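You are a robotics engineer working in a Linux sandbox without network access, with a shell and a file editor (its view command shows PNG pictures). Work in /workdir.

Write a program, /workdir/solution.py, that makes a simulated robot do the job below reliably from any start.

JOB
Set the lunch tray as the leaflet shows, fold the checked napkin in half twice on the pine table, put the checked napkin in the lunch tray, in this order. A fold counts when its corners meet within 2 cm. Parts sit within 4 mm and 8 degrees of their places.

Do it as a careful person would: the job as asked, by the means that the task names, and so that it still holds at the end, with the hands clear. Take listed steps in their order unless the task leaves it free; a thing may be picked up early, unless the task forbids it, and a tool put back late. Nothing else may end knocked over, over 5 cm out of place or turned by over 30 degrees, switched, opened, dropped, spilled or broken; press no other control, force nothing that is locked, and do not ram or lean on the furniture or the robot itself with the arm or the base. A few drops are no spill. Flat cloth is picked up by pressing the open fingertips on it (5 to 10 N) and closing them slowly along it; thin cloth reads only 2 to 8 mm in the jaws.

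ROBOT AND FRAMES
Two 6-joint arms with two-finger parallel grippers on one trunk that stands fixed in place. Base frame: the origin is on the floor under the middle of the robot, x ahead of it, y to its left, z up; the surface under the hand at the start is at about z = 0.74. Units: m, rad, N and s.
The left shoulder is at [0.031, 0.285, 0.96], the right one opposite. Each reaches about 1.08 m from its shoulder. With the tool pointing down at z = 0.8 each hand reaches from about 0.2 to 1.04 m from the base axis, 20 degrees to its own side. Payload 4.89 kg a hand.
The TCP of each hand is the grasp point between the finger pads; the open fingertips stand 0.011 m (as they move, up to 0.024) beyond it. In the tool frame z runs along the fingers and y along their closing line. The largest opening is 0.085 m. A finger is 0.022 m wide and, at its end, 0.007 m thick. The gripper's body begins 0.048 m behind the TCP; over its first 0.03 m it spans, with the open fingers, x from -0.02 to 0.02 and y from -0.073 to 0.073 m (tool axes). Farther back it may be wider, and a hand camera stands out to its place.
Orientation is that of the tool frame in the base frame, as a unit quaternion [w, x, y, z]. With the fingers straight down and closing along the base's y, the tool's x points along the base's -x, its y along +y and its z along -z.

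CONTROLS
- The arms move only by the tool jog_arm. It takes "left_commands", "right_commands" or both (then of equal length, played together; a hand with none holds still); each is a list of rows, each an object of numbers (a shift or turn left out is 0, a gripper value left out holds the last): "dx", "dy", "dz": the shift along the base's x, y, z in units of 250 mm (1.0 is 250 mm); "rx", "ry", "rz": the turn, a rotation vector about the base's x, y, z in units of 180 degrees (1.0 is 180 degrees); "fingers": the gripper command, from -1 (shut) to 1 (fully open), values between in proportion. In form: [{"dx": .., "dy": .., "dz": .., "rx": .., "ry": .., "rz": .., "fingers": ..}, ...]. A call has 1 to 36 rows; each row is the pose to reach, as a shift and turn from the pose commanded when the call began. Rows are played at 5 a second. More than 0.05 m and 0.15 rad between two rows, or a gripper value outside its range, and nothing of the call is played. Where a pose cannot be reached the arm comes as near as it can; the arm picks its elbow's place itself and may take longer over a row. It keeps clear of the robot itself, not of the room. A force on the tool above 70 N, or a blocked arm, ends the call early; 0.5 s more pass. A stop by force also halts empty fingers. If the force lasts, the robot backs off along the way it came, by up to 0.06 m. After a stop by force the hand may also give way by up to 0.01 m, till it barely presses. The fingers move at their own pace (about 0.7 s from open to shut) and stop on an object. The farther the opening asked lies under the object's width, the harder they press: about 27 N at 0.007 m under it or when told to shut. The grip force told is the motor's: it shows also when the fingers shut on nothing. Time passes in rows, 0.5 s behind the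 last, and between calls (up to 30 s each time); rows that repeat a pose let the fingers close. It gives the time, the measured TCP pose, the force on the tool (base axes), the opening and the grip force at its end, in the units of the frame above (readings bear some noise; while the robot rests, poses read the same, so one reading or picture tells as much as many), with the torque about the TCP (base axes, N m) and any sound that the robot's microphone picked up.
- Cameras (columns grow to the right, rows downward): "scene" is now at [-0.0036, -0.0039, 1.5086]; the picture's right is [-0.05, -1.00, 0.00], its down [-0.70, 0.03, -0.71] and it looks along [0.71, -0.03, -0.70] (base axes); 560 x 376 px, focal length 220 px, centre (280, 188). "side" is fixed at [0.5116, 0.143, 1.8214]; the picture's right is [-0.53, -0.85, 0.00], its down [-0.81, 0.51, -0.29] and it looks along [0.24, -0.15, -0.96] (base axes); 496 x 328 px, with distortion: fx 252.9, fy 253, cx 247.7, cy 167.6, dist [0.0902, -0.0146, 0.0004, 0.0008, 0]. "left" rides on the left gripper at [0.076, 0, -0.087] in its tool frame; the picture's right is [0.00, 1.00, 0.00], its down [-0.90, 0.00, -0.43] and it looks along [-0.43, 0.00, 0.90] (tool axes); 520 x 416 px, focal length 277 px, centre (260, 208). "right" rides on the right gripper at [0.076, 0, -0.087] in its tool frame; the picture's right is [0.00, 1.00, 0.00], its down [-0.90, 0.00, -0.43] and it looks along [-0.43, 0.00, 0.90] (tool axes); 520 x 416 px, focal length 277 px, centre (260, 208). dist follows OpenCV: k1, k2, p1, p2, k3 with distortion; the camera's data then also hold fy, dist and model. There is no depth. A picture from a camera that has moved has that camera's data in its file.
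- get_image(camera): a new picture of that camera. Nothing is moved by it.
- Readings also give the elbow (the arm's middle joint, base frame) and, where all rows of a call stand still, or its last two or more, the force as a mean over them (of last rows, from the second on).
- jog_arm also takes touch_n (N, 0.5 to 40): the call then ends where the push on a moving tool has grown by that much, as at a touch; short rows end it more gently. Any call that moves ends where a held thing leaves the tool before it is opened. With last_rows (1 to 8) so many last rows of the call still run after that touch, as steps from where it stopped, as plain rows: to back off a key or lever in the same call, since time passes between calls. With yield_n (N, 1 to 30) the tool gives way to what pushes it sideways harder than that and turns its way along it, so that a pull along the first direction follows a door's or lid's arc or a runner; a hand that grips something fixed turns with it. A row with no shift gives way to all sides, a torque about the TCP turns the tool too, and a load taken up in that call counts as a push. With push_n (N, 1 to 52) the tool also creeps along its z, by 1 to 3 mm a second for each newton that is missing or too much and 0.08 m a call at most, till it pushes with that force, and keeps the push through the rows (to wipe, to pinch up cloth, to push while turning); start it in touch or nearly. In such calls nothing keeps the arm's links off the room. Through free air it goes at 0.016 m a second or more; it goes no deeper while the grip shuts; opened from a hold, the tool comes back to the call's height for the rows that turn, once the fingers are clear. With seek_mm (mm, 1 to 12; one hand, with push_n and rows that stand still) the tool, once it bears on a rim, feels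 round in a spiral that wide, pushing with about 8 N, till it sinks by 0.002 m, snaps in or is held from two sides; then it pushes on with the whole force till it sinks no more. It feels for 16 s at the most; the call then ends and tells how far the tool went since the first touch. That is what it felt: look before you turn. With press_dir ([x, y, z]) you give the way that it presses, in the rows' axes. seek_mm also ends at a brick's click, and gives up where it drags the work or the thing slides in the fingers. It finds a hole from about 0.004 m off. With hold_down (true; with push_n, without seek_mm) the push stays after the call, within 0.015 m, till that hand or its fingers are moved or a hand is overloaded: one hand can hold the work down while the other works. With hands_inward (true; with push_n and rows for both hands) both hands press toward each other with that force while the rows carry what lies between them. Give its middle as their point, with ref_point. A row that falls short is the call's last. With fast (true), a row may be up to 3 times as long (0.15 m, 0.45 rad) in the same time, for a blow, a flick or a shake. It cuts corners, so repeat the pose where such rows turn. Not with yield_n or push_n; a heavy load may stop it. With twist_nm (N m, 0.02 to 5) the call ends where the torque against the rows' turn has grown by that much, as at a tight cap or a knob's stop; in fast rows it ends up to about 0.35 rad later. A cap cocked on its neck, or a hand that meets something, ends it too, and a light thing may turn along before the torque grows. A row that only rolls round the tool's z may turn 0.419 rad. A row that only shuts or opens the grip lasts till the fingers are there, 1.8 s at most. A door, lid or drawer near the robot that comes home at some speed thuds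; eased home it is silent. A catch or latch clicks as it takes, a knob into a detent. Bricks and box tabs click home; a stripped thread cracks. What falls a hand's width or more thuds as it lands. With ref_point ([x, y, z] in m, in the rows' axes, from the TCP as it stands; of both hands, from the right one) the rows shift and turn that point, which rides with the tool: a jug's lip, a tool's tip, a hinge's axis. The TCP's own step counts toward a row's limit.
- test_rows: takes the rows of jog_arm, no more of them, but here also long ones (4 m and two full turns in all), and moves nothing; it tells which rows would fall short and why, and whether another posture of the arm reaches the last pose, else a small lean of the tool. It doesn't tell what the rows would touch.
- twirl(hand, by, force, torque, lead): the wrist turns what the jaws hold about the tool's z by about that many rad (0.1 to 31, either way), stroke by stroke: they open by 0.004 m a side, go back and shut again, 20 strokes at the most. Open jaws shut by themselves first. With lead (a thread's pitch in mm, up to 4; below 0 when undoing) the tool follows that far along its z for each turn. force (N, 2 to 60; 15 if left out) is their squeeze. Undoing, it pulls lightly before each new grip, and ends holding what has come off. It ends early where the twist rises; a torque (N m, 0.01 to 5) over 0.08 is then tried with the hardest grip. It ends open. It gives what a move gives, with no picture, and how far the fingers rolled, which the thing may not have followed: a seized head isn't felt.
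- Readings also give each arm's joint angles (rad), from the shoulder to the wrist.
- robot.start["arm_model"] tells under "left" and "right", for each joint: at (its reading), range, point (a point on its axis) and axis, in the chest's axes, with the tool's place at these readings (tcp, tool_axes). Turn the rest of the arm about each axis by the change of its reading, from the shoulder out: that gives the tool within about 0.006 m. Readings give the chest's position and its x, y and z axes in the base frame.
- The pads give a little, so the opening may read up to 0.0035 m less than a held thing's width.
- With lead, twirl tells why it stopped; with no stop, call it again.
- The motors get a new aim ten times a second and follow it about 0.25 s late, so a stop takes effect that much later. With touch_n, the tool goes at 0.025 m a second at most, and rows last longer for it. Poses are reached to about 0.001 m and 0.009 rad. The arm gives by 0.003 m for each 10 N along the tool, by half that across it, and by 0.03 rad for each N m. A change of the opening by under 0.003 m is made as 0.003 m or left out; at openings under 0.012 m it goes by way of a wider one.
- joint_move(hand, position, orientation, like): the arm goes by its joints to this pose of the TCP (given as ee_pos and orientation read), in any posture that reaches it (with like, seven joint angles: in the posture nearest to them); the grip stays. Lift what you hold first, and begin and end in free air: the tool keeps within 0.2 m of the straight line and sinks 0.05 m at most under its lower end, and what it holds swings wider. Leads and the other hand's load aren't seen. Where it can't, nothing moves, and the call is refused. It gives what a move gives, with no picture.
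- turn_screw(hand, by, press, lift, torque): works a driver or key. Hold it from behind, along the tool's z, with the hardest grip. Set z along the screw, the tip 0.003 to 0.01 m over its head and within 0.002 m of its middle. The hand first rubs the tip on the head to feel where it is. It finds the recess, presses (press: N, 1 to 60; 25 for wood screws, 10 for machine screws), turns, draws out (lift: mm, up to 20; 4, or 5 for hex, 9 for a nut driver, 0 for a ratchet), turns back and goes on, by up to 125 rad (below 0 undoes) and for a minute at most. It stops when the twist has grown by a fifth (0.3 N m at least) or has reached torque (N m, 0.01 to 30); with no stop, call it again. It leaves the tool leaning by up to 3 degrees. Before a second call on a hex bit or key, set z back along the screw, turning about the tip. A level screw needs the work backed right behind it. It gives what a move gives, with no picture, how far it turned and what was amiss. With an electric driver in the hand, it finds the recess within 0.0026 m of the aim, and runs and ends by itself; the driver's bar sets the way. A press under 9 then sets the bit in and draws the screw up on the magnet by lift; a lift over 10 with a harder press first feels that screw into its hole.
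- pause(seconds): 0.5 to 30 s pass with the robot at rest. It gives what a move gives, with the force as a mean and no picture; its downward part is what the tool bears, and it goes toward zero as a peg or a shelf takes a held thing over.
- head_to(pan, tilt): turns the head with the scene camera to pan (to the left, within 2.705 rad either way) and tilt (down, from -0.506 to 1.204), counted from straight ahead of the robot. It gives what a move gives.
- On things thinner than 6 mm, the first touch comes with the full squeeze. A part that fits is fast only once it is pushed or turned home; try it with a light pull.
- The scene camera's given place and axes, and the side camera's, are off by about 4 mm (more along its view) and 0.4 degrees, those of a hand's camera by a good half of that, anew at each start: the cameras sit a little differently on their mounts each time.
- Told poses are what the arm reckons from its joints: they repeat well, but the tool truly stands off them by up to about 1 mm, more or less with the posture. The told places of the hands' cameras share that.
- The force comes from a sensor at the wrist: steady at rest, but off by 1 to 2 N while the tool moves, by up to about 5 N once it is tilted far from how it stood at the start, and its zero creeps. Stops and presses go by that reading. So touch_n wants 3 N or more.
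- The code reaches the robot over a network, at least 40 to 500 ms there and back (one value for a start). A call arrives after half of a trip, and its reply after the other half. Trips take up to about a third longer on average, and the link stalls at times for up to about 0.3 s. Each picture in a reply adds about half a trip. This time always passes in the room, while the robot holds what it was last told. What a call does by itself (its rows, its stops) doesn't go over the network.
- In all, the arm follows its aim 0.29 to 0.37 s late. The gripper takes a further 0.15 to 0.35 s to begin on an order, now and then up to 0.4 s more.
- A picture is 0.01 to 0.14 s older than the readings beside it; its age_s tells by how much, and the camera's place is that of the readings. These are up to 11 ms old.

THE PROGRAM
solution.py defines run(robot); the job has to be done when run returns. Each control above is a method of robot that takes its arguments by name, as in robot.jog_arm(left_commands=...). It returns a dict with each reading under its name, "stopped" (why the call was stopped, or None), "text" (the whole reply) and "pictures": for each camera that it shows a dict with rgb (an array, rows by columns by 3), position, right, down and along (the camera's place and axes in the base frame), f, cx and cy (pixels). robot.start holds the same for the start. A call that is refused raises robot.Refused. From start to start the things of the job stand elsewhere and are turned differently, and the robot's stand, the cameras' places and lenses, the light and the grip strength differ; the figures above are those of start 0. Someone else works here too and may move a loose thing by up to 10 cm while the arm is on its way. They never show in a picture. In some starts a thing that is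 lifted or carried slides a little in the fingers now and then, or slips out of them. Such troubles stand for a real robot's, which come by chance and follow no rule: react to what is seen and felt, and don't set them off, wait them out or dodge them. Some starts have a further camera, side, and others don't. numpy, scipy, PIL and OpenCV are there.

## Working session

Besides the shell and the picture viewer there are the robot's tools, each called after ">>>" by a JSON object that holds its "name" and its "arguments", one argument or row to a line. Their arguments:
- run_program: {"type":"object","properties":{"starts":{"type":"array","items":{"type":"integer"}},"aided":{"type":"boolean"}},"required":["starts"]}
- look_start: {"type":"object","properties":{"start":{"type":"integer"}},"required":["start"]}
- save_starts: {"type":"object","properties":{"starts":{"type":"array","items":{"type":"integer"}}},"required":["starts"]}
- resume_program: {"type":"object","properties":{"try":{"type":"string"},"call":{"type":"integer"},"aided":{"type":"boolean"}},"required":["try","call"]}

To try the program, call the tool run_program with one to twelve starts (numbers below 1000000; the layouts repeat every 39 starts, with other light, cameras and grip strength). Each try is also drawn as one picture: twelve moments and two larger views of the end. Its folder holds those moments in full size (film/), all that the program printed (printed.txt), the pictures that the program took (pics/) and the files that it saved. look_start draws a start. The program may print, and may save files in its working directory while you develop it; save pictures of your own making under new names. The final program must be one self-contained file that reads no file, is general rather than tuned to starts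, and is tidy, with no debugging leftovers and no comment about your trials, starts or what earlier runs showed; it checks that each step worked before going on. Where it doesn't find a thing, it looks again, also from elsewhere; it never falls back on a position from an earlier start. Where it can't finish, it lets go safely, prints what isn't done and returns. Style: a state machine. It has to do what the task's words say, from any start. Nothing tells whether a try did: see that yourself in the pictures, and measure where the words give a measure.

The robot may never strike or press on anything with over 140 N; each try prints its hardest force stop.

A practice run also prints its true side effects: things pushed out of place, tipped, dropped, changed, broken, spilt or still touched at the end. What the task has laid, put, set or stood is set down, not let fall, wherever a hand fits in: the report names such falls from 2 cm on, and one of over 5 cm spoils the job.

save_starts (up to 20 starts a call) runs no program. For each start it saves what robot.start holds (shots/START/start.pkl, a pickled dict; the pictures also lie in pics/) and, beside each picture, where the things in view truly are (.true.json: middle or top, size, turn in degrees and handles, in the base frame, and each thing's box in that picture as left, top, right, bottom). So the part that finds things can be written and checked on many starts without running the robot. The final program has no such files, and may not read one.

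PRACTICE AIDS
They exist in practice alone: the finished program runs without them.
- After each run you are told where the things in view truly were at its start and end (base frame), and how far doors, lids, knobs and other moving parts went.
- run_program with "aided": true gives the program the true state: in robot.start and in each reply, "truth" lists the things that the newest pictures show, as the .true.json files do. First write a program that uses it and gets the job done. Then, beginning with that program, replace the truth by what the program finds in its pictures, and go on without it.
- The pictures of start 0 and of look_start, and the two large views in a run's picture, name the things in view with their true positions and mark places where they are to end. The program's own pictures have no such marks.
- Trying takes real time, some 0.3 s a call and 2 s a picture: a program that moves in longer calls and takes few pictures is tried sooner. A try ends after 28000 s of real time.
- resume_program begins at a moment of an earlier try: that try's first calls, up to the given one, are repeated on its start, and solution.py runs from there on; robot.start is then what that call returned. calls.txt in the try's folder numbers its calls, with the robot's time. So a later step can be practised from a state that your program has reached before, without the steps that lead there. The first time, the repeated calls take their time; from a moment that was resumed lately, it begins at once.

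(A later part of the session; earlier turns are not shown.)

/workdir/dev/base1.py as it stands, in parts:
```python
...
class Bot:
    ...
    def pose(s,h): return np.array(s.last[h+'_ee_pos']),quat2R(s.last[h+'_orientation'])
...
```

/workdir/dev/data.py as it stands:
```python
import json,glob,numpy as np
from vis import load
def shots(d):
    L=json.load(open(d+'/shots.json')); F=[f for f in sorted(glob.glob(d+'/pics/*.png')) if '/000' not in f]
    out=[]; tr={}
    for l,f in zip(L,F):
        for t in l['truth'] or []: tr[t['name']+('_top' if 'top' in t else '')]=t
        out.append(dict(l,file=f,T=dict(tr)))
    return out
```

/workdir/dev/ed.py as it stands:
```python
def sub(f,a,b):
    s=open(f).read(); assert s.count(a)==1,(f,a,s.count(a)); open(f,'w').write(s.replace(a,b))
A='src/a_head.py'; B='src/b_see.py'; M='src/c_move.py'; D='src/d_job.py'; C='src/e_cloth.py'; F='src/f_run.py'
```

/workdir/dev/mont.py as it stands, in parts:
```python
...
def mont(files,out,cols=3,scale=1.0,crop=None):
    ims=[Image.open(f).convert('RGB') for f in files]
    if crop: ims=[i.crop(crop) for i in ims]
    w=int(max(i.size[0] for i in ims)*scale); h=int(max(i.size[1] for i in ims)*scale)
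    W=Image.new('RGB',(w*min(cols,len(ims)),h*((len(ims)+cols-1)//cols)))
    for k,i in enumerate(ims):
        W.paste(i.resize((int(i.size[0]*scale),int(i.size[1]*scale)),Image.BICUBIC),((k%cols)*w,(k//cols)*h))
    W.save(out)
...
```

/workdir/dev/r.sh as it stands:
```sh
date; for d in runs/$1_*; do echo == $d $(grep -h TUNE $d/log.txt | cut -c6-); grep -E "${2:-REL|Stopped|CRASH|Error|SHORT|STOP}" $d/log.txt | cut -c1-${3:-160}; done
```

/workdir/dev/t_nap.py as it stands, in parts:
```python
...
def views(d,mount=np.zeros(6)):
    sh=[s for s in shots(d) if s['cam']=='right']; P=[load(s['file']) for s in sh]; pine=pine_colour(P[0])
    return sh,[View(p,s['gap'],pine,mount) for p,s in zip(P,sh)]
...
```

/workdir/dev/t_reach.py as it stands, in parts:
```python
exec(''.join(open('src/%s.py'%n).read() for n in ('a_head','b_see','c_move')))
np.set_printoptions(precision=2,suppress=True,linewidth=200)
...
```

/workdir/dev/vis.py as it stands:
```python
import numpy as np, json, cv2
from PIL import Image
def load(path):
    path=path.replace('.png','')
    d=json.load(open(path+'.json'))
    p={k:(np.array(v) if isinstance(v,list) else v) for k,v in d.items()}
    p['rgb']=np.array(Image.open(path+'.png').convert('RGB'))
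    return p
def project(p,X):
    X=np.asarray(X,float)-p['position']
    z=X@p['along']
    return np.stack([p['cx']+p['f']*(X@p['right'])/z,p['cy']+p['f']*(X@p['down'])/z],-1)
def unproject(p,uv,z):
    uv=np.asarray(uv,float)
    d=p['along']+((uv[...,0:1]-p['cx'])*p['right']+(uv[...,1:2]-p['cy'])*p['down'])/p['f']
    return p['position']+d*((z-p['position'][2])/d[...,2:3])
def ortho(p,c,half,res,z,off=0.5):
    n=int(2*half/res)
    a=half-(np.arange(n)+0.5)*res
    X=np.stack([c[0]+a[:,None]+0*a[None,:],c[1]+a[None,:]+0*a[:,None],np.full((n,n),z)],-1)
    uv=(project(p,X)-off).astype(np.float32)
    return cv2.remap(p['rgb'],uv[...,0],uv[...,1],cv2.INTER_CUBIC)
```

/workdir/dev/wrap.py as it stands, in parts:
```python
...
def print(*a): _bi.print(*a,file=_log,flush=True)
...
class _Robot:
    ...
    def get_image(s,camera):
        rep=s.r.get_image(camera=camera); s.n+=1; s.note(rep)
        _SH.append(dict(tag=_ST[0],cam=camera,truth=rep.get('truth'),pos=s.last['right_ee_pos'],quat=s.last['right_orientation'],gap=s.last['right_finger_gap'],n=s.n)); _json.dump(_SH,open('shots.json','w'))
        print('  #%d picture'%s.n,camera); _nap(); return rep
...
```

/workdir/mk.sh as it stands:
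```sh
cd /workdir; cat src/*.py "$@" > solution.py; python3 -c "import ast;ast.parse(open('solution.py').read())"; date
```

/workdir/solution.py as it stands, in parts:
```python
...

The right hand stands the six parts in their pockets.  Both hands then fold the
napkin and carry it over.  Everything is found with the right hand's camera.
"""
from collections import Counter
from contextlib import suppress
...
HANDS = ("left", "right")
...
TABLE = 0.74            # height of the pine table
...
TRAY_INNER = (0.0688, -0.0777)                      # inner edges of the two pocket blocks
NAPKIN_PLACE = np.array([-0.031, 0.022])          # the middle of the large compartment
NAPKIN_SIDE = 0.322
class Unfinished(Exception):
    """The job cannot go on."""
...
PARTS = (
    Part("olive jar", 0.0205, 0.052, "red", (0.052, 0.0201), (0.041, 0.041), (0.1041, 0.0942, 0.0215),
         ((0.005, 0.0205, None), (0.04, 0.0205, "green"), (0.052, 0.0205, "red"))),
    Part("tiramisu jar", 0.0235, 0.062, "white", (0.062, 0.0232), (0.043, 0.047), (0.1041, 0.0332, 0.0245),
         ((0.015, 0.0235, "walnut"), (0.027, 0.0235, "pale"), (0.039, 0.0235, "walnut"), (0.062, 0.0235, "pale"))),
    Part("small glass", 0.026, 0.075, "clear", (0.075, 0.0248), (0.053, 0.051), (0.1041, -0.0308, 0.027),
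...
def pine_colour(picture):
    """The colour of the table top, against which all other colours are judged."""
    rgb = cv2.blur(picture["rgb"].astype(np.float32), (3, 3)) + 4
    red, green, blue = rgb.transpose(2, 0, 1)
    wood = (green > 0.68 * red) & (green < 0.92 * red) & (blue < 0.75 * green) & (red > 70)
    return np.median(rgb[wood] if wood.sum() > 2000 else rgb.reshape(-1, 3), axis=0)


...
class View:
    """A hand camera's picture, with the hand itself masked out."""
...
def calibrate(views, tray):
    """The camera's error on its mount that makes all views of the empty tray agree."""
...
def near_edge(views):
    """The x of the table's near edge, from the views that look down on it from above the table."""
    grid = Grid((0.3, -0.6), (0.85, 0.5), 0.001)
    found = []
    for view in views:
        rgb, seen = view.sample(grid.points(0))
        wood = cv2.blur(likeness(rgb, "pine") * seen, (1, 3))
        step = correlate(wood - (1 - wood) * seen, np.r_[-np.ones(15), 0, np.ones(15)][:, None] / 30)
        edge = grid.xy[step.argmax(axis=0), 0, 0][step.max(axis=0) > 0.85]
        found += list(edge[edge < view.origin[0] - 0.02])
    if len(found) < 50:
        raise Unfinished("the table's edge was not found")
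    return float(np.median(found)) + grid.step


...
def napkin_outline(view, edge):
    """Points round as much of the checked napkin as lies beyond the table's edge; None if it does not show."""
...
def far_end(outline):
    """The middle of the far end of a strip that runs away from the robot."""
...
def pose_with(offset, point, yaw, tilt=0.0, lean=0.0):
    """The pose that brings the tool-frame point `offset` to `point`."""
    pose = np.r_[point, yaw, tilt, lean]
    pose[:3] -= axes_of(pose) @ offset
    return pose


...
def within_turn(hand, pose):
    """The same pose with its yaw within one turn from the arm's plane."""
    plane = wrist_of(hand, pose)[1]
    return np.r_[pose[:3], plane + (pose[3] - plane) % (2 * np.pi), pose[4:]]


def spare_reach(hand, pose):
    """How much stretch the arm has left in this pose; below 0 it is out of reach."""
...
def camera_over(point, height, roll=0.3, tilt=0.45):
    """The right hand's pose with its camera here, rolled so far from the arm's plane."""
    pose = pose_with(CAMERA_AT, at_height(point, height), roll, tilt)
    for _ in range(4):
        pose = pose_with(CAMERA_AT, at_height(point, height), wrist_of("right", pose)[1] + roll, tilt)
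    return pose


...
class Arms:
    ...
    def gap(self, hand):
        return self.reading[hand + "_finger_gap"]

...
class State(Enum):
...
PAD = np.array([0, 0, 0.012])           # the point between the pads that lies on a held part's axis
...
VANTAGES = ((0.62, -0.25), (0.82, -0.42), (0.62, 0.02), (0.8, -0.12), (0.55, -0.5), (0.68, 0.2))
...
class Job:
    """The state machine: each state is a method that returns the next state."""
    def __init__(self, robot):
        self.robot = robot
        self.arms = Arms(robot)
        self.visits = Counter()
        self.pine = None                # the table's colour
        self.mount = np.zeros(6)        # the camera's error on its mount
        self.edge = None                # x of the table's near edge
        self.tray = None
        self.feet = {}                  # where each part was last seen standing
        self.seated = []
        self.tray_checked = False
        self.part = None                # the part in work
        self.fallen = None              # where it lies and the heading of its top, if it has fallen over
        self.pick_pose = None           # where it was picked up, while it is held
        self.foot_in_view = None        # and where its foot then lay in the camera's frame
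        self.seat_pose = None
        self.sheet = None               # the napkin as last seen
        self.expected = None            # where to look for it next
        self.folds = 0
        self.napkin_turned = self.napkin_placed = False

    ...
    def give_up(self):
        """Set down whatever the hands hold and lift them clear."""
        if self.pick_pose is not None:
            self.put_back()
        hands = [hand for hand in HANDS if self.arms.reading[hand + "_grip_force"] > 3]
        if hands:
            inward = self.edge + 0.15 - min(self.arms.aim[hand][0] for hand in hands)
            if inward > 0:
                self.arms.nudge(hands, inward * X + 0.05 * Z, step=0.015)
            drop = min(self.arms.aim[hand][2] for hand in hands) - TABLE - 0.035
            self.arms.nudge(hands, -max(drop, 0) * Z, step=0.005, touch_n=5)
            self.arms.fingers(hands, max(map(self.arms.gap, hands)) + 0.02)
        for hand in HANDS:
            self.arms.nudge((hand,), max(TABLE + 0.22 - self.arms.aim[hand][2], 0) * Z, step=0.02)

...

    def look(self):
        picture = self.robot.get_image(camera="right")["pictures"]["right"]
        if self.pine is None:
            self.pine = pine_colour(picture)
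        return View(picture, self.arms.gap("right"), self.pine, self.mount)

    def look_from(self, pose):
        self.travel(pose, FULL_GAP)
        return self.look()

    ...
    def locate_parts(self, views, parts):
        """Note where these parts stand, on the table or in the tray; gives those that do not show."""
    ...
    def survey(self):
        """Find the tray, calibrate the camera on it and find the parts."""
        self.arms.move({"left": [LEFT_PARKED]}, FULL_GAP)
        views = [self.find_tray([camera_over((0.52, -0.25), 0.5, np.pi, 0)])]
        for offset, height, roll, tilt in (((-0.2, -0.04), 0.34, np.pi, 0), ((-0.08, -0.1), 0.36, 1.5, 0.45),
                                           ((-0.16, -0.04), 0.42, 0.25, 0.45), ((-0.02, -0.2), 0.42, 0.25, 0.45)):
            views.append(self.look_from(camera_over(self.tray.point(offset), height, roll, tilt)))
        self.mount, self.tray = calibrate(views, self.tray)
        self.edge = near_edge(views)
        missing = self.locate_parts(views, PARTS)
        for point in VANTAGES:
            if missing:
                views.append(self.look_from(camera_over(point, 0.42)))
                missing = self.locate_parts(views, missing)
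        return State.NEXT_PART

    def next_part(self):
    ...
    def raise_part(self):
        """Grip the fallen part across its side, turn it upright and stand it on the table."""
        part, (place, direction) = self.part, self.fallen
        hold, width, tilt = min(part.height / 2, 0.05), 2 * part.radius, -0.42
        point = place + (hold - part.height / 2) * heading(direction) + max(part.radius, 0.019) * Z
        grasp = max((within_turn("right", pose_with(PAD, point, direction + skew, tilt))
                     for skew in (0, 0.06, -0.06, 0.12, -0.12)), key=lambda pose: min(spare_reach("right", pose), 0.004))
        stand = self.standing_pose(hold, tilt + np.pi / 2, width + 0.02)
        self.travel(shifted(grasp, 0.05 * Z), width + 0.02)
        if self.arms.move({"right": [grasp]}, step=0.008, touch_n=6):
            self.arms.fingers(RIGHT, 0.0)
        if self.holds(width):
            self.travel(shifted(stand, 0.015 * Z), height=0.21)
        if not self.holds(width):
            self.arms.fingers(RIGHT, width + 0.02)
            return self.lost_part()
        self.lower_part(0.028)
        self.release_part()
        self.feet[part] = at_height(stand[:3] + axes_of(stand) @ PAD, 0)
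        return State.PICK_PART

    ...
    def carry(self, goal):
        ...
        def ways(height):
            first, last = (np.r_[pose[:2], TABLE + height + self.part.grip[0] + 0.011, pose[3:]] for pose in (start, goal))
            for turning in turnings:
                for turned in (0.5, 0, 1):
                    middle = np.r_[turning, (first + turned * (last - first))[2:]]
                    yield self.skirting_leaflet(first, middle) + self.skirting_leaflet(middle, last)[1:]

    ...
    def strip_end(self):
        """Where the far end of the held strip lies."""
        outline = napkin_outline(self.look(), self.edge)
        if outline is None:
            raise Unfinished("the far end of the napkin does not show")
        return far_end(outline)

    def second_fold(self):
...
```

```bash
cd /workdir && python3 - <<'EOF'
import sys; sys.path.insert(0,'dev')
from ed import *
sub(D,'''            inward = self.edge + 0.15 - min(self.arms.aim[hand][0] for hand in hands)
''','''            inward = self.edge + 0.12 - np.mean([self.arms.aim[hand][0] for hand in hands])
''')
sub(D,'''        self.pine = None                # the table's colour
        self.mount = np.zeros(6)        # the camera's error on its mount
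''','''        self.pine = {}                  # the table's colour in each hand's camera
        self.mount = {hand: np.zeros(6) for hand in HANDS}      # and that camera's error on its mount
''')
sub(D,'''    def look(self):
        picture = self.robot.get_image(camera="right")["pictures"]["right"]
        if self.pine is None:
            self.pine = pine_colour(picture)
        return View(picture, self.arms.gap("right"), self.pine, self.mount)
''','''    def look(self, hand="right"):
        picture = self.robot.get_image(camera=hand)["pictures"][hand]
        if hand not in self.pine:
            self.pine[hand] = pine_colour(picture)
        return View(picture, self.arms.gap(hand), self.pine[hand], self.mount[hand])
''')
sub(D,'''        self.mount, self.tray = calibrate(views, self.tray)
        self.edge = near_edge(views)
        missing = self.locate_parts(views, PARTS)
        for point in VANTAGES:
            if missing:
                views.append(self.look_from(camera_over(point, 0.42)))
                missing = self.locate_parts(views, missing)
        return State.NEXT_PART
''','''        self.mount["right"], self.tray = calibrate(views, self.tray)
        self.edge, missing = near_edge(views), self.locate_parts(views, PARTS)
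        for point in VANTAGES:
            if missing or self.edge is None:
                views.append(self.look_from(camera_over(point, 0.42)))
                self.edge, missing = self.edge or near_edge(views), self.locate_parts(views, missing)
        if self.edge is None:
            raise Unfinished("the table's edge was not found")
        return State.NEXT_PART
''')
sub(D,'''"""Find the tray, calibrate the camera on it and find the parts."""''','''"""Find the tray, calibrate the camera on it, and find the table's edge and the parts."""''')
sub(B,'''    if len(found) < 50:
        raise Unfinished("the table's edge was not found")
    return float(np.median(found)) + grid.step
''','''    return float(np.median(found)) + grid.step if len(found) >= 50 else None
''')
sub(B,'''"""The x of the table's near edge, from the views that look down on it from above the table."""''','''"""The x of the table's near edge, by the views from above the table; None if it does not show."""''')
sub(C,'''        outline = napkin_outline(self.look(), self.edge)
        if outline is None:
            raise Unfinished("the far end of the napkin does not show")
        return far_end(outline)
''','''        for hand in ("right", "left"):
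            outline = napkin_outline(self.look(hand), self.edge)
            if outline is not None:
                return far_end(outline)
        raise Unfinished("the far end of the napkin does not show")
''')
sub(D,'''        grasp = max((within_turn("right", pose_with(PAD, point, direction + skew, tilt))
                     for skew in (0, 0.06, -0.06, 0.12, -0.12)), key=lambda pose: min(spare_reach("right", pose), 0.004))
''','''        grasps = [within_turn("right", pose_with(PAD, point, direction + skew, tilt))
                  for skew in (0, 0.06, -0.06, 0.12, -0.12)]
        grasp = max(grasps, key=lambda pose: min(spare_reach("right", pose), 0.004))
''')
sub(D,'''            first, last = (np.r_[pose[:2], TABLE + height + self.part.grip[0] + 0.011, pose[3:]] for pose in (start, goal))
''','''            level = TABLE + height + self.part.grip[0] + 0.011
            first, last = (np.r_[pose[:2], level, pose[3:]] for pose in (start, goal))
''')
sub(A,'''The right hand stands the six parts in their pockets.  Both hands then fold the
napkin and carry it over.  Everything is found with the right hand's camera.
''','''The right hand stands the six parts in their pockets.  Both hands then fold the
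napkin and carry it over.  Everything is found with the hands' cameras.  The job
is a state machine (see `Job`) in which each step is checked before the next.
''')
sub(A,'''NAPKIN_PLACE = np.array([-0.031, 0.022])          # the''','''NAPKIN_PLACE = np.array([-0.031, 0.022])            # the''')
# even spacing between the source pieces
import re
for f in ('a_head','b_see','c_move','d_job','e_cloth','f_run'):
    p='src/%s.py'%f; s=open(p).read().strip('\n')+'\n'
    s={'a_head':'','e_cloth':'\n'}.get(f,'\n\n')+s
    open(p,'w').write(s)
EOF
sh mk.sh; awk 'length>120{print NR": "length}' solution.py; python3 -m pyflakes solution.py 2>&1 | head; python3 -m pycodestyle --max-line-length=120 solution.py 2>&1 | head
cat > dev/leftcam.py <<'EOF'

# ---- development: the strip's end by the left camera
def _se(self):
    r=far_end(napkin_outline(self.look('right'),self.edge)); l=far_end(napkin_outline(self.look('left'),self.edge)); print('ENDS',r,l,(l-r)*1000); return l
Job.strip_end=_se
EOF
sh mk.sh dev/wrap.py dev/leftcam.py
```

```text
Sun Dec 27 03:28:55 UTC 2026
python3.13: No module named pyflakes
python3.13: No module named pycodestyle
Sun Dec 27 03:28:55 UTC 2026
```

>>> {"name": "run_program", "arguments": {
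  "starts": [2028,2029,2030,2031],
  "aided": true
}}

```text
start 2028: the program ran to its end; ended at 431 s after 162 calls; force stops 0; side effects: none; picture: runs/050_start2028/film.png
truly, at the start (base frame, m): olive jar middle [0.707, -0.302, 0.766], turned -108.0 degrees; tiramisu jar middle [0.801, -0.424, 0.771], turned -95.0 degrees; small glass middle [0.858, -0.503, 0.777], turned -84.0 degrees; lemonade bottle middle [0.932, -0.455, 0.809], turned 72.0 degrees; salt cellar middle [0.689, -0.113, 0.768], turned 22.0 degrees; pepper pot middle [0.69, -0.42, 0.768], turned -117.0 degrees; checked napkin middle [0.838, 0.132, 0.74], its own corners [[0.683, 0.311, 0.741], [0.663, -0.012, 0.741], [0.985, -0.039, 0.741], [1.005, 0.283, 0.741]], 100% lying open; pine table top [0.992, -0.02, 0.74], turned -90.0 degrees; lunch tray top [0.863, -0.223, 0.746], turned -90.0 degrees; lunch tray middle [0.894, -0.245, 0.754], turned -90.0 degrees
truly, at the end (base frame, m): olive jar middle [1.0, -0.151, 0.772], turned -97.0 degrees; tiramisu jar middle [0.998, -0.212, 0.777], turned -33.0 degrees; small glass middle [1.0, -0.277, 0.783], turned -15.0 degrees; lemonade bottle middle [0.998, -0.34, 0.815], turned 80.0 degrees; salt cellar middle [0.9, -0.349, 0.774], turned 3.0 degrees; pepper pot middle [0.82, -0.349, 0.774], turned -109.0 degrees; checked napkin middle [0.861, -0.21, 0.75], its own corners [[0.807, -0.307, 0.747], [0.787, -0.298, 0.747], [0.783, -0.297, 0.747], [0.897, -0.188, 0.746]], 28% lying open; pine table top [0.992, -0.02, 0.74], turned -90.0 degrees; lunch tray top [0.863, -0.223, 0.746], turned -90.0 degrees; lunch tray middle [0.894, -0.245, 0.754], turned -90.0 degrees

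start 2029: the program ran to its end; ended at 427 s after 165 calls; force stops 0; side effects: none; picture: runs/050_start2029/film.png
truly, at the start (base frame, m): olive jar middle [0.554, -0.02, 0.766], turned -29.0 degrees; tiramisu jar middle [0.531, 0.063, 0.771], turned 170.0 degrees; small glass middle [0.855, -0.295, 0.777], turned 55.0 degrees; lemonade bottle middle [0.617, -0.249, 0.809], turned 132.0 degrees; salt cellar middle [0.57, -0.083, 0.768], turned 156.0 degrees; pepper pot middle [0.534, -0.156, 0.768], turned 136.0 degrees; checked napkin middle [0.714, 0.37, 0.74], its own corners [[0.578, 0.563, 0.741], [0.525, 0.244, 0.741], [0.843, 0.185, 0.741], [0.895, 0.504, 0.741]], 100% lying open; pine table top [0.842, 0.18, 0.74], turned -90.0 degrees; lunch tray top [0.713, -0.023, 0.746], turned -90.0 degrees; lunch tray middle [0.744, -0.045, 0.754], turned -90.0 degrees
truly, at the end (base frame, m): olive jar middle [0.848, 0.049, 0.772], turned -78.0 degrees; tiramisu jar middle [0.848, -0.012, 0.777], turned -170.0 degrees; small glass middle [0.848, -0.076, 0.783], turned 110.0 degrees; lemonade bottle middle [0.848, -0.138, 0.815], turned 140.0 degrees; salt cellar middle [0.749, -0.148, 0.774], turned 147.0 degrees; pepper pot middle [0.669, -0.149, 0.774], turned 130.0 degrees; checked napkin middle [0.71, -0.005, 0.757], its own corners [[0.704, -0.09, 0.747], [0.626, -0.087, 0.748], [0.626, -0.085, 0.752], [0.691, -0.042, 0.747]], 25% lying open; pine table top [0.842, 0.18, 0.74], turned -90.0 degrees; lunch tray top [0.713, -0.023, 0.746], turned -90.0 degrees; lunch tray middle [0.744, -0.045, 0.754], turned -90.0 degrees; leaflet middle [1.001, 0.078, 0.873], turned -92.0 degrees

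start 2030: the program ran to its end; ended at 454 s after 183 calls; force stops 0; side effects: none; picture: runs/050_start2030/film.png
truly, at the start (base frame, m): olive jar middle [0.555, -0.007, 0.766], turned 163.0 degrees; tiramisu jar middle [0.675, -0.296, 0.771], turned -157.0 degrees; small glass middle [0.881, -0.418, 0.777], turned -56.0 degrees; lemonade bottle middle [0.637, -0.374, 0.809], turned 116.0 degrees; salt cellar middle [0.753, -0.314, 0.768], turned -166.0 degrees; pepper pot middle [0.531, -0.127, 0.768], turned -122.0 degrees; checked napkin middle [0.737, 0.284, 0.74], its own corners [[0.6, 0.477, 0.741], [0.549, 0.157, 0.741], [0.866, 0.1, 0.741], [0.918, 0.419, 0.741]], 100% lying open; pine table top [0.842, 0.13, 0.74], turned -90.0 degrees; lunch tray top [0.713, -0.073, 0.746], turned -90.0 degrees; lunch tray middle [0.744, -0.095, 0.754], turned -90.0 degrees
truly, at the end (base frame, m): olive jar middle [0.849, -0.002, 0.772], turned 160.0 degrees; tiramisu jar middle [0.848, -0.062, 0.777], turned 113.0 degrees; small glass middle [0.849, -0.126, 0.783], turned 4.0 degrees; lemonade bottle middle [0.849, -0.19, 0.815], turned 133.0 degrees; salt cellar middle [0.75, -0.2, 0.774], turned 168.0 degrees; pepper pot middle [0.668, -0.2, 0.774], turned -141.0 degrees; checked napkin middle [0.71, -0.072, 0.749], its own corners [[0.629, -0.156, 0.748], [0.63, -0.15, 0.749], [0.635, -0.148, 0.75], [0.639, -0.149, 0.747]], 27% lying open; pine table top [0.842, 0.13, 0.74], turned -90.0 degrees; lunch tray top [0.713, -0.073, 0.746], turned -90.0 degrees; lunch tray middle [0.744, -0.095, 0.754], turned -90.0 degrees

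start 2031: the program ran to its end; ended at 478 s after 176 calls; force stops 0; side effects: none; picture: runs/050_start2031/film.png
truly, at the start (base frame, m): olive jar middle [0.659, -0.158, 0.766], turned -105.0 degrees; tiramisu jar middle [0.636, -0.045, 0.771], turned -65.0 degrees; small glass middle [0.753, -0.34, 0.777], turned 170.0 degrees; lemonade bottle middle [0.62, -0.357, 0.809], turned 137.0 degrees; salt cellar middle [0.91, -0.352, 0.768], turned -33.0 degrees; pepper pot middle [0.616, 0.129, 0.768], turned 23.0 degrees; checked napkin middle [0.856, 0.211, 0.74], its own corners [[0.673, 0.36, 0.741], [0.707, 0.039, 0.741], [1.029, 0.067, 0.741], [0.994, 0.389, 0.741]], 100% lying open; pine table top [0.942, 0.08, 0.74], turned -90.0 degrees; lunch tray top [0.813, -0.123, 0.746], turned -90.0 degrees; lunch tray middle [0.844, -0.145, 0.754], turned -90.0 degrees
truly, at the end (base frame, m): olive jar middle [0.949, -0.051, 0.772], turned -101.0 degrees; tiramisu jar middle [0.949, -0.112, 0.777], turned -35.0 degrees; small glass middle [0.949, -0.176, 0.783], turned -132.0 degrees; lemonade bottle middle [0.949, -0.238, 0.815], turned 149.0 degrees; salt cellar middle [0.85, -0.249, 0.774], turned -22.0 degrees; pepper pot middle [0.769, -0.25, 0.774], turned -9.0 degrees; checked napkin middle [0.812, -0.123, 0.75], its own corners [[0.736, -0.21, 0.748], [0.735, -0.201, 0.748], [0.736, -0.199, 0.749], [0.744, -0.202, 0.747]], 27% lying open; pine table top [0.942, 0.08, 0.74], turned -90.0 degrees; lunch tray top [0.813, -0.123, 0.746], turned -90.0 degrees; lunch tray middle [0.844, -0.145, 0.754], turned -90.0 degrees
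```

```bash
cd /workdir && python3 dev/rel.py 050; sh dev/r.sh 050 "ENDS|RESULT|sheet|Stopped|SHORT" 200
```

```text
050_2028   Psc Psc Psc Psc Psc Psc T n1n2nUnCkT 
     F n-9,-18 0-3(9 3) 1-2(9 2) g35/24 |S x174 (11 -9)(13 -9)(-8 -5) z2 =21 |T x-15 (-12 8)(-14 9)(7 5) z1 =22 g76/89 |C x175 (-20 9)(-24 10)(90 119) z7 =158
050_2029   Psc Psc Psc Psc Psc Psc T n1n2nUnCkT P 
     F n-8,-17 0-3(12 5) 1-2(9 2) g45/36 |S x178 (7 -8)(9 -9)(-8 -8) z2 =17 |T x-20 (-7 7)(-8 9)(8 8) z-1 =16 g59/104 |C x222 (-78 3)(-78 5)(-13 48) z12 =79
050_2030   Psc Psc Psc Psc PsFRPsc Psc T n1n2nUnCkT 
     F n-9,-20 0-3(14 2) 1-2(11 7) g35/29 |S x177 (1 -5)(1 -9)(-8 -8) z3 =11 |T x-22 (-1 5)(-1 9)(8 8) z0 =11 g35/32 |C x147 (1 6)(6 8)(10 7) z10 =12
      !!   #73 t159 r9   g0.0000  STOP stopped in row 5 (right hand): the held thing left the tool; the commanded pose is now the
050_2031   Psc Psc Psc Psc PPsc Psc T P nDn1n2nUnCkT 
     F n-5,-14 0-3(11 5) 1-2(9 4) g24/24 |S x171 (3 -9)(4 -12)(-7 -8) z3 =13 |T x-15 (-3 9)(-5 12)(7 8) z2 =13 g43/35 |C x154 (-1 9)(0 11)(8 8) z9 =11
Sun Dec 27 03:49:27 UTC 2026
== runs/050_start2028 {}
    sheet Sheet([[682, 314], [662, -9], [981, -33], [1004, 284]] L0.3215 W0.3203 yaw-0.084 fill0.91) 0
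RESULT FIND_NAPKIN (51 311 1) (31 -12 1) (353 -39 1) (373 283 1) spread 462
RESULT FIRST_FOLD (314 220 2) (-9 222 2) (-18 220 -4) (305 217 1) spread 332
    sheet Sheet([[634, 225], [634, 64], [936, 64], [946, 222]] L0.3066 W0.1596 yaw-0.004 fill0.93) 1
RESULT FIND_NAPKIN (314 220 2) (-9 222 2) (-18 220 -4) (305 217 1) spread 332
ENDS [0.925 0.146 0.74 ] [0.931 0.137 0.74 ] [ 6. -9.  0.]
ENDS [0.798 0.148 0.74 ] [0.803  0.1425 0.74  ] [ 5.  -5.5  0. ]
RESULT SECOND_FOLD (174 227 2) (185 218 1) (187 218 1) (166 222 1) spread 21
    sheet Sheet([[650, 236], [654, 67], [818, 62], [812, 222]] L0.1632 W0.1644 yaw-0.059 fill0.90) 2
RESULT FIND_NAPKIN (174 227 2) (185 218 1) (187 218 1) (166 222 1) spread 21
RESULT TURN_NAPKIN (-15 -89 1) (-27 -81 -3) (-29 -80 -3) (-8 -84 0) spread 22
    sheet Sheet([[635, 82], [634, -85], [773, -82], [761, 83]] L0.1324 W0.1662 yaw0.016 fill0.93) 2
RESULT FIND_NAPKIN (-15 -89 1) (-27 -81 -3) (-29 -80 -3) (-8 -84 0) spread 22
RESULT CARRY_NAPKIN (175 -307 7) (155 -298 7) (151 -297 7) (265 -188 6) spread 158
    sheet Sheet([[750, -123], [777, -293], [957, -280], [930, -117]] L0.1804 W0.1688 yaw0.054 fill0.82) None
RESULT CHECK_NAPKIN (175 -307 7) (155 -298 7) (151 -297 7) (265 -188 6) spread 158
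== runs/050_start2029 {}
    sheet Sheet([[575, 565], [524, 249], [836, 194], [891, 505]] L0.3189 W0.3180 yaw-0.181 fill0.91) 0
RESULT FIND_NAPKIN (96 563 1) (43 244 1) (361 185 1) (413 504 1) spread 462
RESULT FIRST_FOLD (316 272 2) (-8 273 2) (-17 271 -3) (304 267 1) spread 333
    sheet Sheet([[484, 275], [484, 117], [783, 116], [795, 275]] L0.3045 W0.1582 yaw-0.002 fill0.93) 1
RESULT FIND_NAPKIN (316 272 2) (-8 273 2) (-17 271 -3) (304 267 1) spread 333
ENDS [0.775  0.1965 0.74  ] [0.781  0.1905 0.74  ] [ 6. -6.  0.]
ENDS [0.652 0.201 0.74 ] [0.656  0.1965 0.74  ] [ 4.  -4.5  0. ]
RESULT SECOND_FOLD (178 282 2) (185 274 1) (187 273 2) (170 274 1) spread 17
    sheet Sheet([[501, 282], [509, 120], [671, 119], [662, 280]] L0.1616 W0.1617 yaw-0.013 fill0.91) 2
RESULT FIND_NAPKIN (178 282 2) (185 274 1) (187 273 2) (170 274 1) spread 17
RESULT TURN_NAPKIN (-20 114 -1) (-27 121 -4) (-28 123 -4) (-12 122 -1) spread 16
    sheet Sheet([[484, 284], [484, 120], [618, 124], [607, 286]] L0.1286 W0.1629 yaw0.023 fill0.93) 2
RESULT FIND_NAPKIN (-20 114 -1) (-27 121 -4) (-28 123 -4) (-12 122 -1) spread 16
RESULT CARRY_NAPKIN (222 -90 7) (144 -87 8) (144 -85 12) (209 -42 7) spread 79
    sheet Sheet([[621, 81], [618, -82], [784, -82], [784, 76]] L0.1642 W0.1609 yaw-0.012 fill0.88) 2
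RESULT CHECK_NAPKIN (222 -90 7) (144 -87 8) (144 -85 12) (209 -42 7) spread 79
== runs/050_start2030 {}
    sheet Sheet([[598, 476], [548, 160], [862, 105], [916, 419]] L0.3205 W0.3188 yaw-0.177 fill0.91) 0
RESULT FIND_NAPKIN (118 477 1) (67 157 1) (384 100 1) (436 419 1) spread 461
RESULT FIRST_FOLD (315 217 1) (-9 221 1) (-20 214 -4) (301 215 1) spread 335
    sheet Sheet([[483, 222], [483, 62], [778, 65], [795, 218]] L0.3031 W0.1561 yaw-0.001 fill0.93) 1
RESULT FIND_NAPKIN (315 217 1) (-9 221 1) (-20 214 -4) (301 215 1) spread 335
ENDS [0.778 0.146 0.74 ] [0.78  0.142 0.74 ] [ 2. -4.  0.]
ENDS [0.653 0.146 0.74 ] [0.654 0.143 0.74 ] [ 1. -3.  0.]
RESULT SECOND_FOLD (177 227 2) (178 222 2) (178 218 3) (169 219 1) spread 11
    sheet Sheet([[496, 223], [505, 61], [668, 65], [658, 228]] L0.1626 W0.1625 yaw0.028 fill0.91) 2
RESULT FIND_NAPKIN (177 227 2) (178 222 2) (178 218 3) (169 219 1) spread 11
RESULT TURN_NAPKIN (-22 63 -1) (-23 68 -1) (-23 72 0) (-14 71 -1) spread 11
    sheet Sheet([[484, 228], [483, 66], [621, 72], [613, 233]] L0.1340 W0.1623 yaw0.042 fill0.93) 2
RESULT FIND_NAPKIN (-22 63 -1) (-23 68 -1) (-23 72 0) (-14 71 -1) spread 11
RESULT CARRY_NAPKIN (147 -156 8) (148 -150 9) (153 -148 10) (157 -149 7) spread 12
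    sheet Sheet([[623, 15], [627, -158], [801, -153], [811, 22]] L0.1811 W0.1740 yaw0.034 fill0.85) None
RESULT CHECK_NAPKIN (147 -156 8) (148 -150 9) (153 -148 10) (157 -149 7) spread 12
== runs/050_start2031 {}
    sheet Sheet([[674, 361], [708, 43], [1027, 72], [995, 389]] L0.3208 W0.3191 yaw0.089 fill0.92) 0
RESULT FIND_NAPKIN (91 360 1) (125 39 1) (447 67 1) (412 389 1) spread 461
RESULT DRAW_NAPKIN (18 333 1) (26 11 1) (349 13 1) (341 336 1) spread 460
    sheet Sheet([[602, 335], [609, 16], [928, 18], [924, 337]] L0.3205 W0.3189 yaw0.006 fill0.92) 0
RESULT FIND_NAPKIN (18 333 1) (26 11 1) (349 13 1) (341 336 1) spread 460
RESULT FIRST_FOLD (318 169 2) (-5 171 2) (-14 167 -3) (307 164 1) spread 332
    sheet Sheet([[587, 173], [587, 13], [890, 11], [901, 170]] L0.3085 W0.1596 yaw-0.009 fill0.93) 1
RESULT FIND_NAPKIN (318 169 2) (-5 171 2) (-14 167 -3) (307 164 1) spread 332
ENDS [0.871  0.0928 0.74  ] [0.873 0.084 0.74 ] [ 2.   -8.75  0.  ]
ENDS [0.748 0.094 0.74 ] [0.75   0.0875 0.74  ] [ 2.  -6.5  0. ]
RESULT SECOND_FOLD (171 176 2) (174 167 2) (175 164 3) (164 168 1) spread 13
    sheet Sheet([[596, 174], [606, 12], [765, 10], [755, 174]] L0.1593 W0.1641 yaw-0.007 fill0.91) 2
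RESULT FIND_NAPKIN (171 176 2) (174 167 2) (175 164 3) (164 168 1) spread 13
RESULT TURN_NAPKIN (-15 12 2) (-18 21 2) (-20 24 2) (-8 20 1) spread 13
    sheet Sheet([[588, 184], [587, 17], [728, 21], [717, 183]] L0.1349 W0.1646 yaw0.011 fill0.93) 2
RESULT FIND_NAPKIN (-15 12 2) (-18 21 2) (-20 24 2) (-8 20 1) spread 13
RESULT CARRY_NAPKIN (154 -210 8) (153 -201 8) (154 -199 9) (162 -202 7) spread 11
    sheet Sheet([[725, -36], [734, -209], [904, -203], [886, -32]] L0.1658 W0.1729 yaw0.029 fill0.85) 2
RESULT CHECK_NAPKIN (154 -210 8) (153 -201 8) (154 -199 9) (162 -202 7) spread 11
```

```bash
cd /workdir && for s in 2028 2029 2030; do sed -n '/STATE CARRY/,/RESULT CARRY/p' runs/050_start$s/log.txt | grep -v "fitted\|search_tray" | cut -c1-170; done; python3 dev/rel.py 041 042 043 | grep -v "^0\|!!" | sed 's/.*|S/|S/'
```

```text
STATE CARRY_NAPKIN 
  #143 t367 r9 [0.8416, -0.2659, 1.0534] F[-1.1, 0.3, -0.6] g0.0853  
  #144 picture right
  #145 t376 r36 [0.6282, -0.0785, 0.9253] F[-0.1, 0.3, -0.4] g0.0605  
  #146 t378 r3 [0.6284, -0.0788, 0.8825] F[-0.7, -0.5, 0.0] g0.0605  
  #147 picture right
    still_there True
  #148 t383 l17 [0.6276, 0.076, 0.8824] F[0.4, -0.5, -0.5] g0.0605  
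  #149 t386 l13 [0.6397, 0.0559, 0.7523] F[-0.5, -1.2, -0.2] g0.0605 r13 [0.64, -0.0584, 0.7525] F[-1.5, 0.4, 0.2] g0.0605  
      nap (-14 -88 3) (-18 -80 -3) (-24 -78 2) (-8 -84 1) spread 17
  #150 t389 l7 [0.6415, 0.0559, 0.7784] F[-0.5, -1.1, 0.1] g0.0605 r7 [0.6418, -0.0584, 0.7781] F[-0.3, 1.0, -0.2] g0.0605  
      nap (-11 -88 16) (-16 -78 27) (-16 -78 31) (-6 -83 10) spread 24
  #151 t392 l11 [0.6184, 0.0558, 0.7604] F[0.8, -1.4, 3.8] g0.0076 r11 [0.6186, -0.0581, 0.7599] F[0.7, 0.9, 2.3] g0.0089  
      nap (-12 -87 11) (-17 -76 19) (-20 -78 22) (-5 -83 4) spread 24
  #152 t401 l36 [0.9206, -0.1623, 0.9454] F[0.6, -2.6, -0.8] g0.0035 r36 [0.9265, -0.2791, 0.951] F[-0.8, 2.1, 0.0] g0.0024  
      nap (305 -304 189) (297 -295 207) (292 -295 216) (292 -165 76) spread 191
  #153 t405 l17 [0.8012, -0.1647, 0.7797] F[0.4, -0.9, 2.1] g0.0041 r17 [0.8021, -0.279, 0.7789] F[-0.7, 0.2, 0.5] g0.0024  
      nap (178 -303 16) (172 -295 34) (168 -295 43) (265 -188 6) spread 149
  #154 t407 l3 [0.8012, -0.1649, 0.7786] F[0.6, -0.6, 0.1] g0.0200 r3 [0.8022, -0.2789, 0.7789] F[-0.6, 0.1, 0.1] g0.0205  
      nap (175 -306 10) (163 -295 32) (160 -294 37) (265 -188 6) spread 152
  #155 t410 l6 [0.7833, -0.1641, 0.8085] F[0.2, -1.6, -0.6] g0.0200 r6 [0.7837, -0.2788, 0.8086] F[-0.3, 0.2, -0.6] g0.0205  
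      nap (174 -306 7) (154 -297 7) (150 -296 8) (265 -188 6) spread 158
  #156 t412 l4 [0.8052, -0.1643, 0.9085] F[0.0, -1.2, -0.6] g0.0200 r4 [0.8051, -0.2789, 0.9085] F[-0.2, -0.3, 0.4] g0.0205  
RESULT CARRY_NAPKIN (175 -307 7) (155 -298 7) (151 -297 7) (265 -188 6) spread 158
STATE CARRY_NAPKIN 
  #144 t360 r9 [0.6994, -0.0857, 1.054] F[0.2, -0.1, 1.0] g0.0851  
  #145 picture right
  #146 t369 r36 [0.4781, 0.1248, 0.9044] F[0.0, 0.6, 0.9] g0.0599  
  #147 t371 r2 [0.4778, 0.125, 0.8826] F[-0.1, 0.8, 0.7] g0.0599  
  #148 picture right
    still_there True
  #149 t376 l17 [0.4777, 0.2789, 0.8829] F[-0.4, -0.5, 0.8] g0.0605  
  #150 t380 l13 [0.4898, 0.2586, 0.7533] F[-0.9, -0.8, 0.3] g0.0605 r13 [0.4898, 0.1448, 0.7527] F[-0.6, 0.9, 0.2] g0.0599  
      nap (-17 116 0) (-16 122 -5) (-20 124 -1) (-10 123 1) spread 10
  #151 t382 l7 [0.4913, 0.259, 0.7792] F[-0.7, -0.7, 0.0] g0.0605 r7 [0.4913, 0.1451, 0.7789] F[0.0, 1.3, 0.3] g0.0599  
      nap (-12 116 20) (-17 124 25) (-16 125 28) (-7 123 14) spread 17
  #152 t386 l11 [0.4695, 0.2591, 0.7616] F[1.4, -1.1, 6.0] g0.0059 r11 [0.4694, 0.1454, 0.7597] F[-0.4, 0.6, 0.7] g0.0104  
      nap (-12 117 16) (-17 125 17) (-20 126 21) (-8 124 7) spread 19
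  #153 t394 l35 [0.7754, 0.036, 0.9512] F[-0.2, -1.2, 0.4] g0.0039 r35 [0.7762, -0.0779, 0.951] F[0.2, 1.0, 0.0] g0.0109  
      nap (304 -95 153) (289 -98 208) (287 -97 214) (289 -82 136) spread 79
  #154 t399 l18 [0.6505, 0.0358, 0.7794] F[0.0, -1.0, 1.4] g0.0039 r18 [0.6508, -0.0781, 0.7792] F[0.6, 0.9, 0.9] g0.0109  
      nap (221 -91 7) (164 -98 36) (162 -97 42) (209 -42 7) spread 80
  #155 t402 l3 [0.6505, 0.0358, 0.7794] F[0.2, -0.6, 0.8] g0.0199 r3 [0.6508, -0.0781, 0.7792] F[0.8, 0.9, 0.8] g0.0207  
      nap (223 -91 7) (162 -97 32) (167 -98 38) (209 -42 7) spread 77
  #156 t404 l6 [0.6325, 0.036, 0.8092] F[0.1, -0.7, 0.3] g0.0199 r6 [0.6333, -0.0778, 0.8092] F[0.5, 0.6, 0.3] g0.0207  
      nap (222 -91 7) (147 -93 7) (147 -93 8) (209 -42 7) spread 80
  #157 t406 l4 [0.6541, 0.0359, 0.91] F[-0.5, -0.3, 0.3] g0.0199 r4 [0.6546, -0.0779, 0.9089] F[-0.5, 0.5, 0.3] g0.0207  
      nap (222 -90 7) (144 -87 8) (144 -85 12) (209 -42 7) spread 79
RESULT CARRY_NAPKIN (222 -90 7) (144 -87 8) (144 -85 12) (209 -42 7) spread 79
STATE CARRY_NAPKIN 
  #164 t393 r9 [0.6971, -0.1332, 1.0538] F[-0.8, 0.2, 1.2] g0.0851  
  #165 picture right
  #166 t402 r36 [0.4768, 0.0699, 0.9045] F[-0.3, 0.4, 1.2] g0.0600  
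  #167 t403 r2 [0.4771, 0.0699, 0.8835] F[-0.8, 0.5, 1.2] g0.0600  
  #168 picture right
    still_there True
  #169 t408 l17 [0.4767, 0.2236, 0.8827] F[1.5, -1.0, 2.3] g0.0600  
  #170 t412 l13 [0.4886, 0.2037, 0.7531] F[2.0, -1.4, 3.3] g0.0600 r13 [0.4891, 0.0896, 0.7529] F[-1.0, -0.5, 1.5] g0.0600  
      nap (-19 63 0) (-20 69 0) (-19 72 1) (-13 71 -1) spread 10
  #171 t414 l7 [0.4905, 0.204, 0.7786] F[2.1, -1.7, 3.1] g0.0600 r7 [0.4908, 0.09, 0.7796] F[-0.7, -0.4, 1.2] g0.0600  
      nap (-15 64 23) (-15 71 24) (-13 74 24) (-9 72 16) spread 12
  #172 t418 l11 [0.4688, 0.2036, 0.7646] F[4.9, -1.4, 13.7] g0.0035 r11 [0.4692, 0.0904, 0.7651] F[1.6, -0.7, 10.9] g0.0032  
      nap (-14 65 25) (-14 71 26) (-12 74 26) (-7 73 17) spread 13
  #173 t426 l35 [0.7752, -0.0157, 0.951] F[1.7, -0.9, 2.3] g0.0029 r35 [0.7757, -0.1301, 0.9509] F[-0.9, 0.1, 1.2] g0.0029  
      nap (293 -155 212) (293 -149 212) (294 -146 212) (298 -147 202) spread 14
  #174 t430 l17 [0.6504, -0.0157, 0.78] F[2.3, -1.5, 4.6] g0.0029 r17 [0.6511, -0.1298, 0.7798] F[-0.8, 0.0, 1.0] g0.0029  
      nap (168 -155 40) (169 -149 41) (170 -146 40) (173 -147 31) spread 13
  #175 t432 l3 [0.6501, -0.0156, 0.7795] F[1.6, -1.1, 2.8] g0.0200 r3 [0.6512, -0.1298, 0.7799] F[-1.1, -0.5, 0.5] g0.0200  
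      nap (160 -154 37) (161 -148 38) (164 -146 36) (166 -147 27) spread 14
  #176 t434 l6 [0.6323, -0.0161, 0.8095] F[1.7, -1.0, 2.3] g0.0200 r6 [0.6324, -0.1301, 0.8094] F[-0.1, -0.3, 0.8] g0.0200  
      nap (147 -156 8) (148 -150 9) (153 -148 10) (157 -149 7) spread 12
  #177 t436 l4 [0.6535, -0.0162, 0.9098] F[1.5, -0.9, 2.5] g0.0200 r4 [0.6544, -0.1297, 0.9099] F[-0.7, -0.3, 0.4] g0.0200  
RESULT CARRY_NAPKIN (147 -156 8) (148 -150 9) (153 -148 10) (157 -149 7) spread 12
|S x175 (0 -4)(0 -8)(-10 -4) z3 =11 |T x-13 (-1 4)(-2 9)(10 4) z3 =13 g36/36 |C x162 (-1 4)(0 7)(100 138) z9 =170
|S x186 (0 -4)(0 -5)(-7 -9) z4 =11 |T x-15 (1 3)(1 5)(8 6) z4 =10 g40/36 |C x153 (2 3)(4 4)(10 7) z10 =12
|S x180 (1 -4)(0 -8)(-9 -7) z3 =11 |T x-17 (-1 4)(-1 8)(9 7) z3 =11 g34/30 |C x152 (1 5)(4 7)(10 8) z10 =13
|S x182 (-1 -4)(-1 -7)(-10 -4) z3 =11 |T x-15 (1 4)(1 7)(10 3) z3 =10 g36/28 |C x152 (4 3)(5 6)(11 3) z9 =11
|S x178 (1 -3)(1 -5)(-9 -7) z3 =11 |T x-9 (-1 2)(-2 5)(8 7) z3 =11 g36/36 |C x161 (0 1)(3 2)(97 136) z9 =167
|S x179 (5 -6)(5 -8)(-9 -10) z3 =15 |T x-14 (-5 6)(-6 8)(8 9) z2 =14 g40/35 |C x158 (-3 5)(0 6)(10 10) z9 =14
|S x162 (2 -8)(-15 -6)(-6 -5) z17 =22 |T x-20 (-2 7)(12 7)(6 5) z17 =21 g77/35 |C x26 (21 31)(-23 16)(8 10) z-289 =135
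|S x177 (2 -5)(4 -6)(-9 -6) z3 =13 |T x-17 (-2 5)(-5 5)(9 6) z2 =14 g35/35 |C x-14 (-3 1)(-10 -2)(0 9) z-31 =22 |T x-25 (1 3)(5 0)(7 10) z-5 =15 g35/35 |C x-19 (-3 2)(-8 -1)(7 8) z-41 =18 |T x-27 (4 2)(6 0)(15 8) z-4 =17 g48/40 |C x137 (2 2)(10 -2)(12 7) z12 =14 |C x137 (2 2)(10 -2)(12 7) z12 =14
|S x174 (0 -3)(-1 -4)(-5 -10) z4 =11 |T x-22 (0 3)(0 4)(5 9) z1 =10 g46/42 |C x26 (-21 -11)(-32 -18)(-8 -12) z-739 =37
|S x172 (0 -11)(0 -4)(-4 -3) z4 =11 |T x-25 (0 11)(0 4)(4 2) z-3 =11 g60/112 |C x-12 (-3 10)(-11 3)(9 2) z-54 =24
|S x177 (-4 -2)(-4 -2)(-8 -8) z4 =11 |T x-21 (4 2)(4 2)(7 8) z3 =11 g40/32 |C x147 (7 1)(10 1)(10 8) z10 =13
|S x178 (1 -2)(0 -4)(-7 -9) z3 =11 |T x-22 (0 2)(1 4)(8 8) z1 =11 g39/31 |C x148 (2 3)(5 4)(9 9) z10 =13
|S x176 (1 -2)(1 -3)(-7 -7) z3 =10 |T x-20 (-1 3)(-1 3)(8 7) z2 =11 g45/36 |C x151 (2 2)(5 1)(8 7) z10 =11
|S x176 (-3 -3)(-3 -4)(-9 -9) z4 =13 |T x-23 (4 3)(4 5)(9 9) z2 =13 g41/32 |C x145 (8 2)(11 3)(12 8) z10 =14
|S x177 (0 -1)(0 -3)(-9 -5) z3 =10 |T x-20 (0 1)(-1 1)(9 5) z2 =11 g48/32 |C x149 (5 0)(6 0)(11 5) z10 =12
|S x175 (-2 -2)(-2 -7)(-9 -7) z4 =11 |T x-21 (2 2)(2 7)(9 6) z2 =11 g36/32 |C x149 (5 1)(8 5)(11 5) z10 =12
|S x175 (-3 -1)(-4 -3)(-7 -8) z4 =11 |T x-10 (3 2)(3 2)(6 8) z4 =10 |T x-26 (2 2)(2 2)(6 8) z-1 =10 g41/30 |C x152 (1 0)(3 0)(6 8) z10 =10
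|S x177 (-1 -1)(-1 -2)(-7 -9) z4 =11 |T x-18 (1 1)(1 2)(7 9) z3 =11 |T x-23 (1 1)(1 2)(7 8) z1 =11 g40/32 |C x152 (2 0)(4 0)(6 9) z10 =11
|S x177 (-2 1)(0 -1)(-8 -6) z3 =10 |T x-19 (2 -1)(0 1)(8 6) z2 =10 g44/40 |C x150 (7 -2)(7 -1)(11 5) z9 =12
|S x180 (-4 -1)(-5 -3)(-7 -11) z4 =13 |T x-21 (4 2)(5 3)(7 11) z3 =13 g44/36 |C x150 (6 2)(9 3)(9 11) z10 =14
|S x178 (-4 1)(-5 -2)(-7 -7) z3 =10 |T x-23 (4 0)(5 3)(7 7) z3 =10 g49/38 |C x146 (6 0)(10 2)(10 8) z10 =13
```

```bash
cd /workdir && python3 - <<'EOF'
import sys; sys.path.insert(0,'dev')
from data import *; from mont import mont
F=[]
for s in (2028,2029,2030):
    sh=shots('runs/050_start%d'%s)
    i=max(k for k,x in enumerate(sh) if x['tag'].startswith('FIND_NAPKIN'))
    F+=[sh[i]['file'],[x for x in sh if x['tag'].startswith('CARRY')][-1]['file'],[x for x in sh if x['tag'].startswith('CHECK_NAP')][-1]['file']]
mont(F,'tmp/m.png',3,1.0)
EOF
```

```text
(no output)
```

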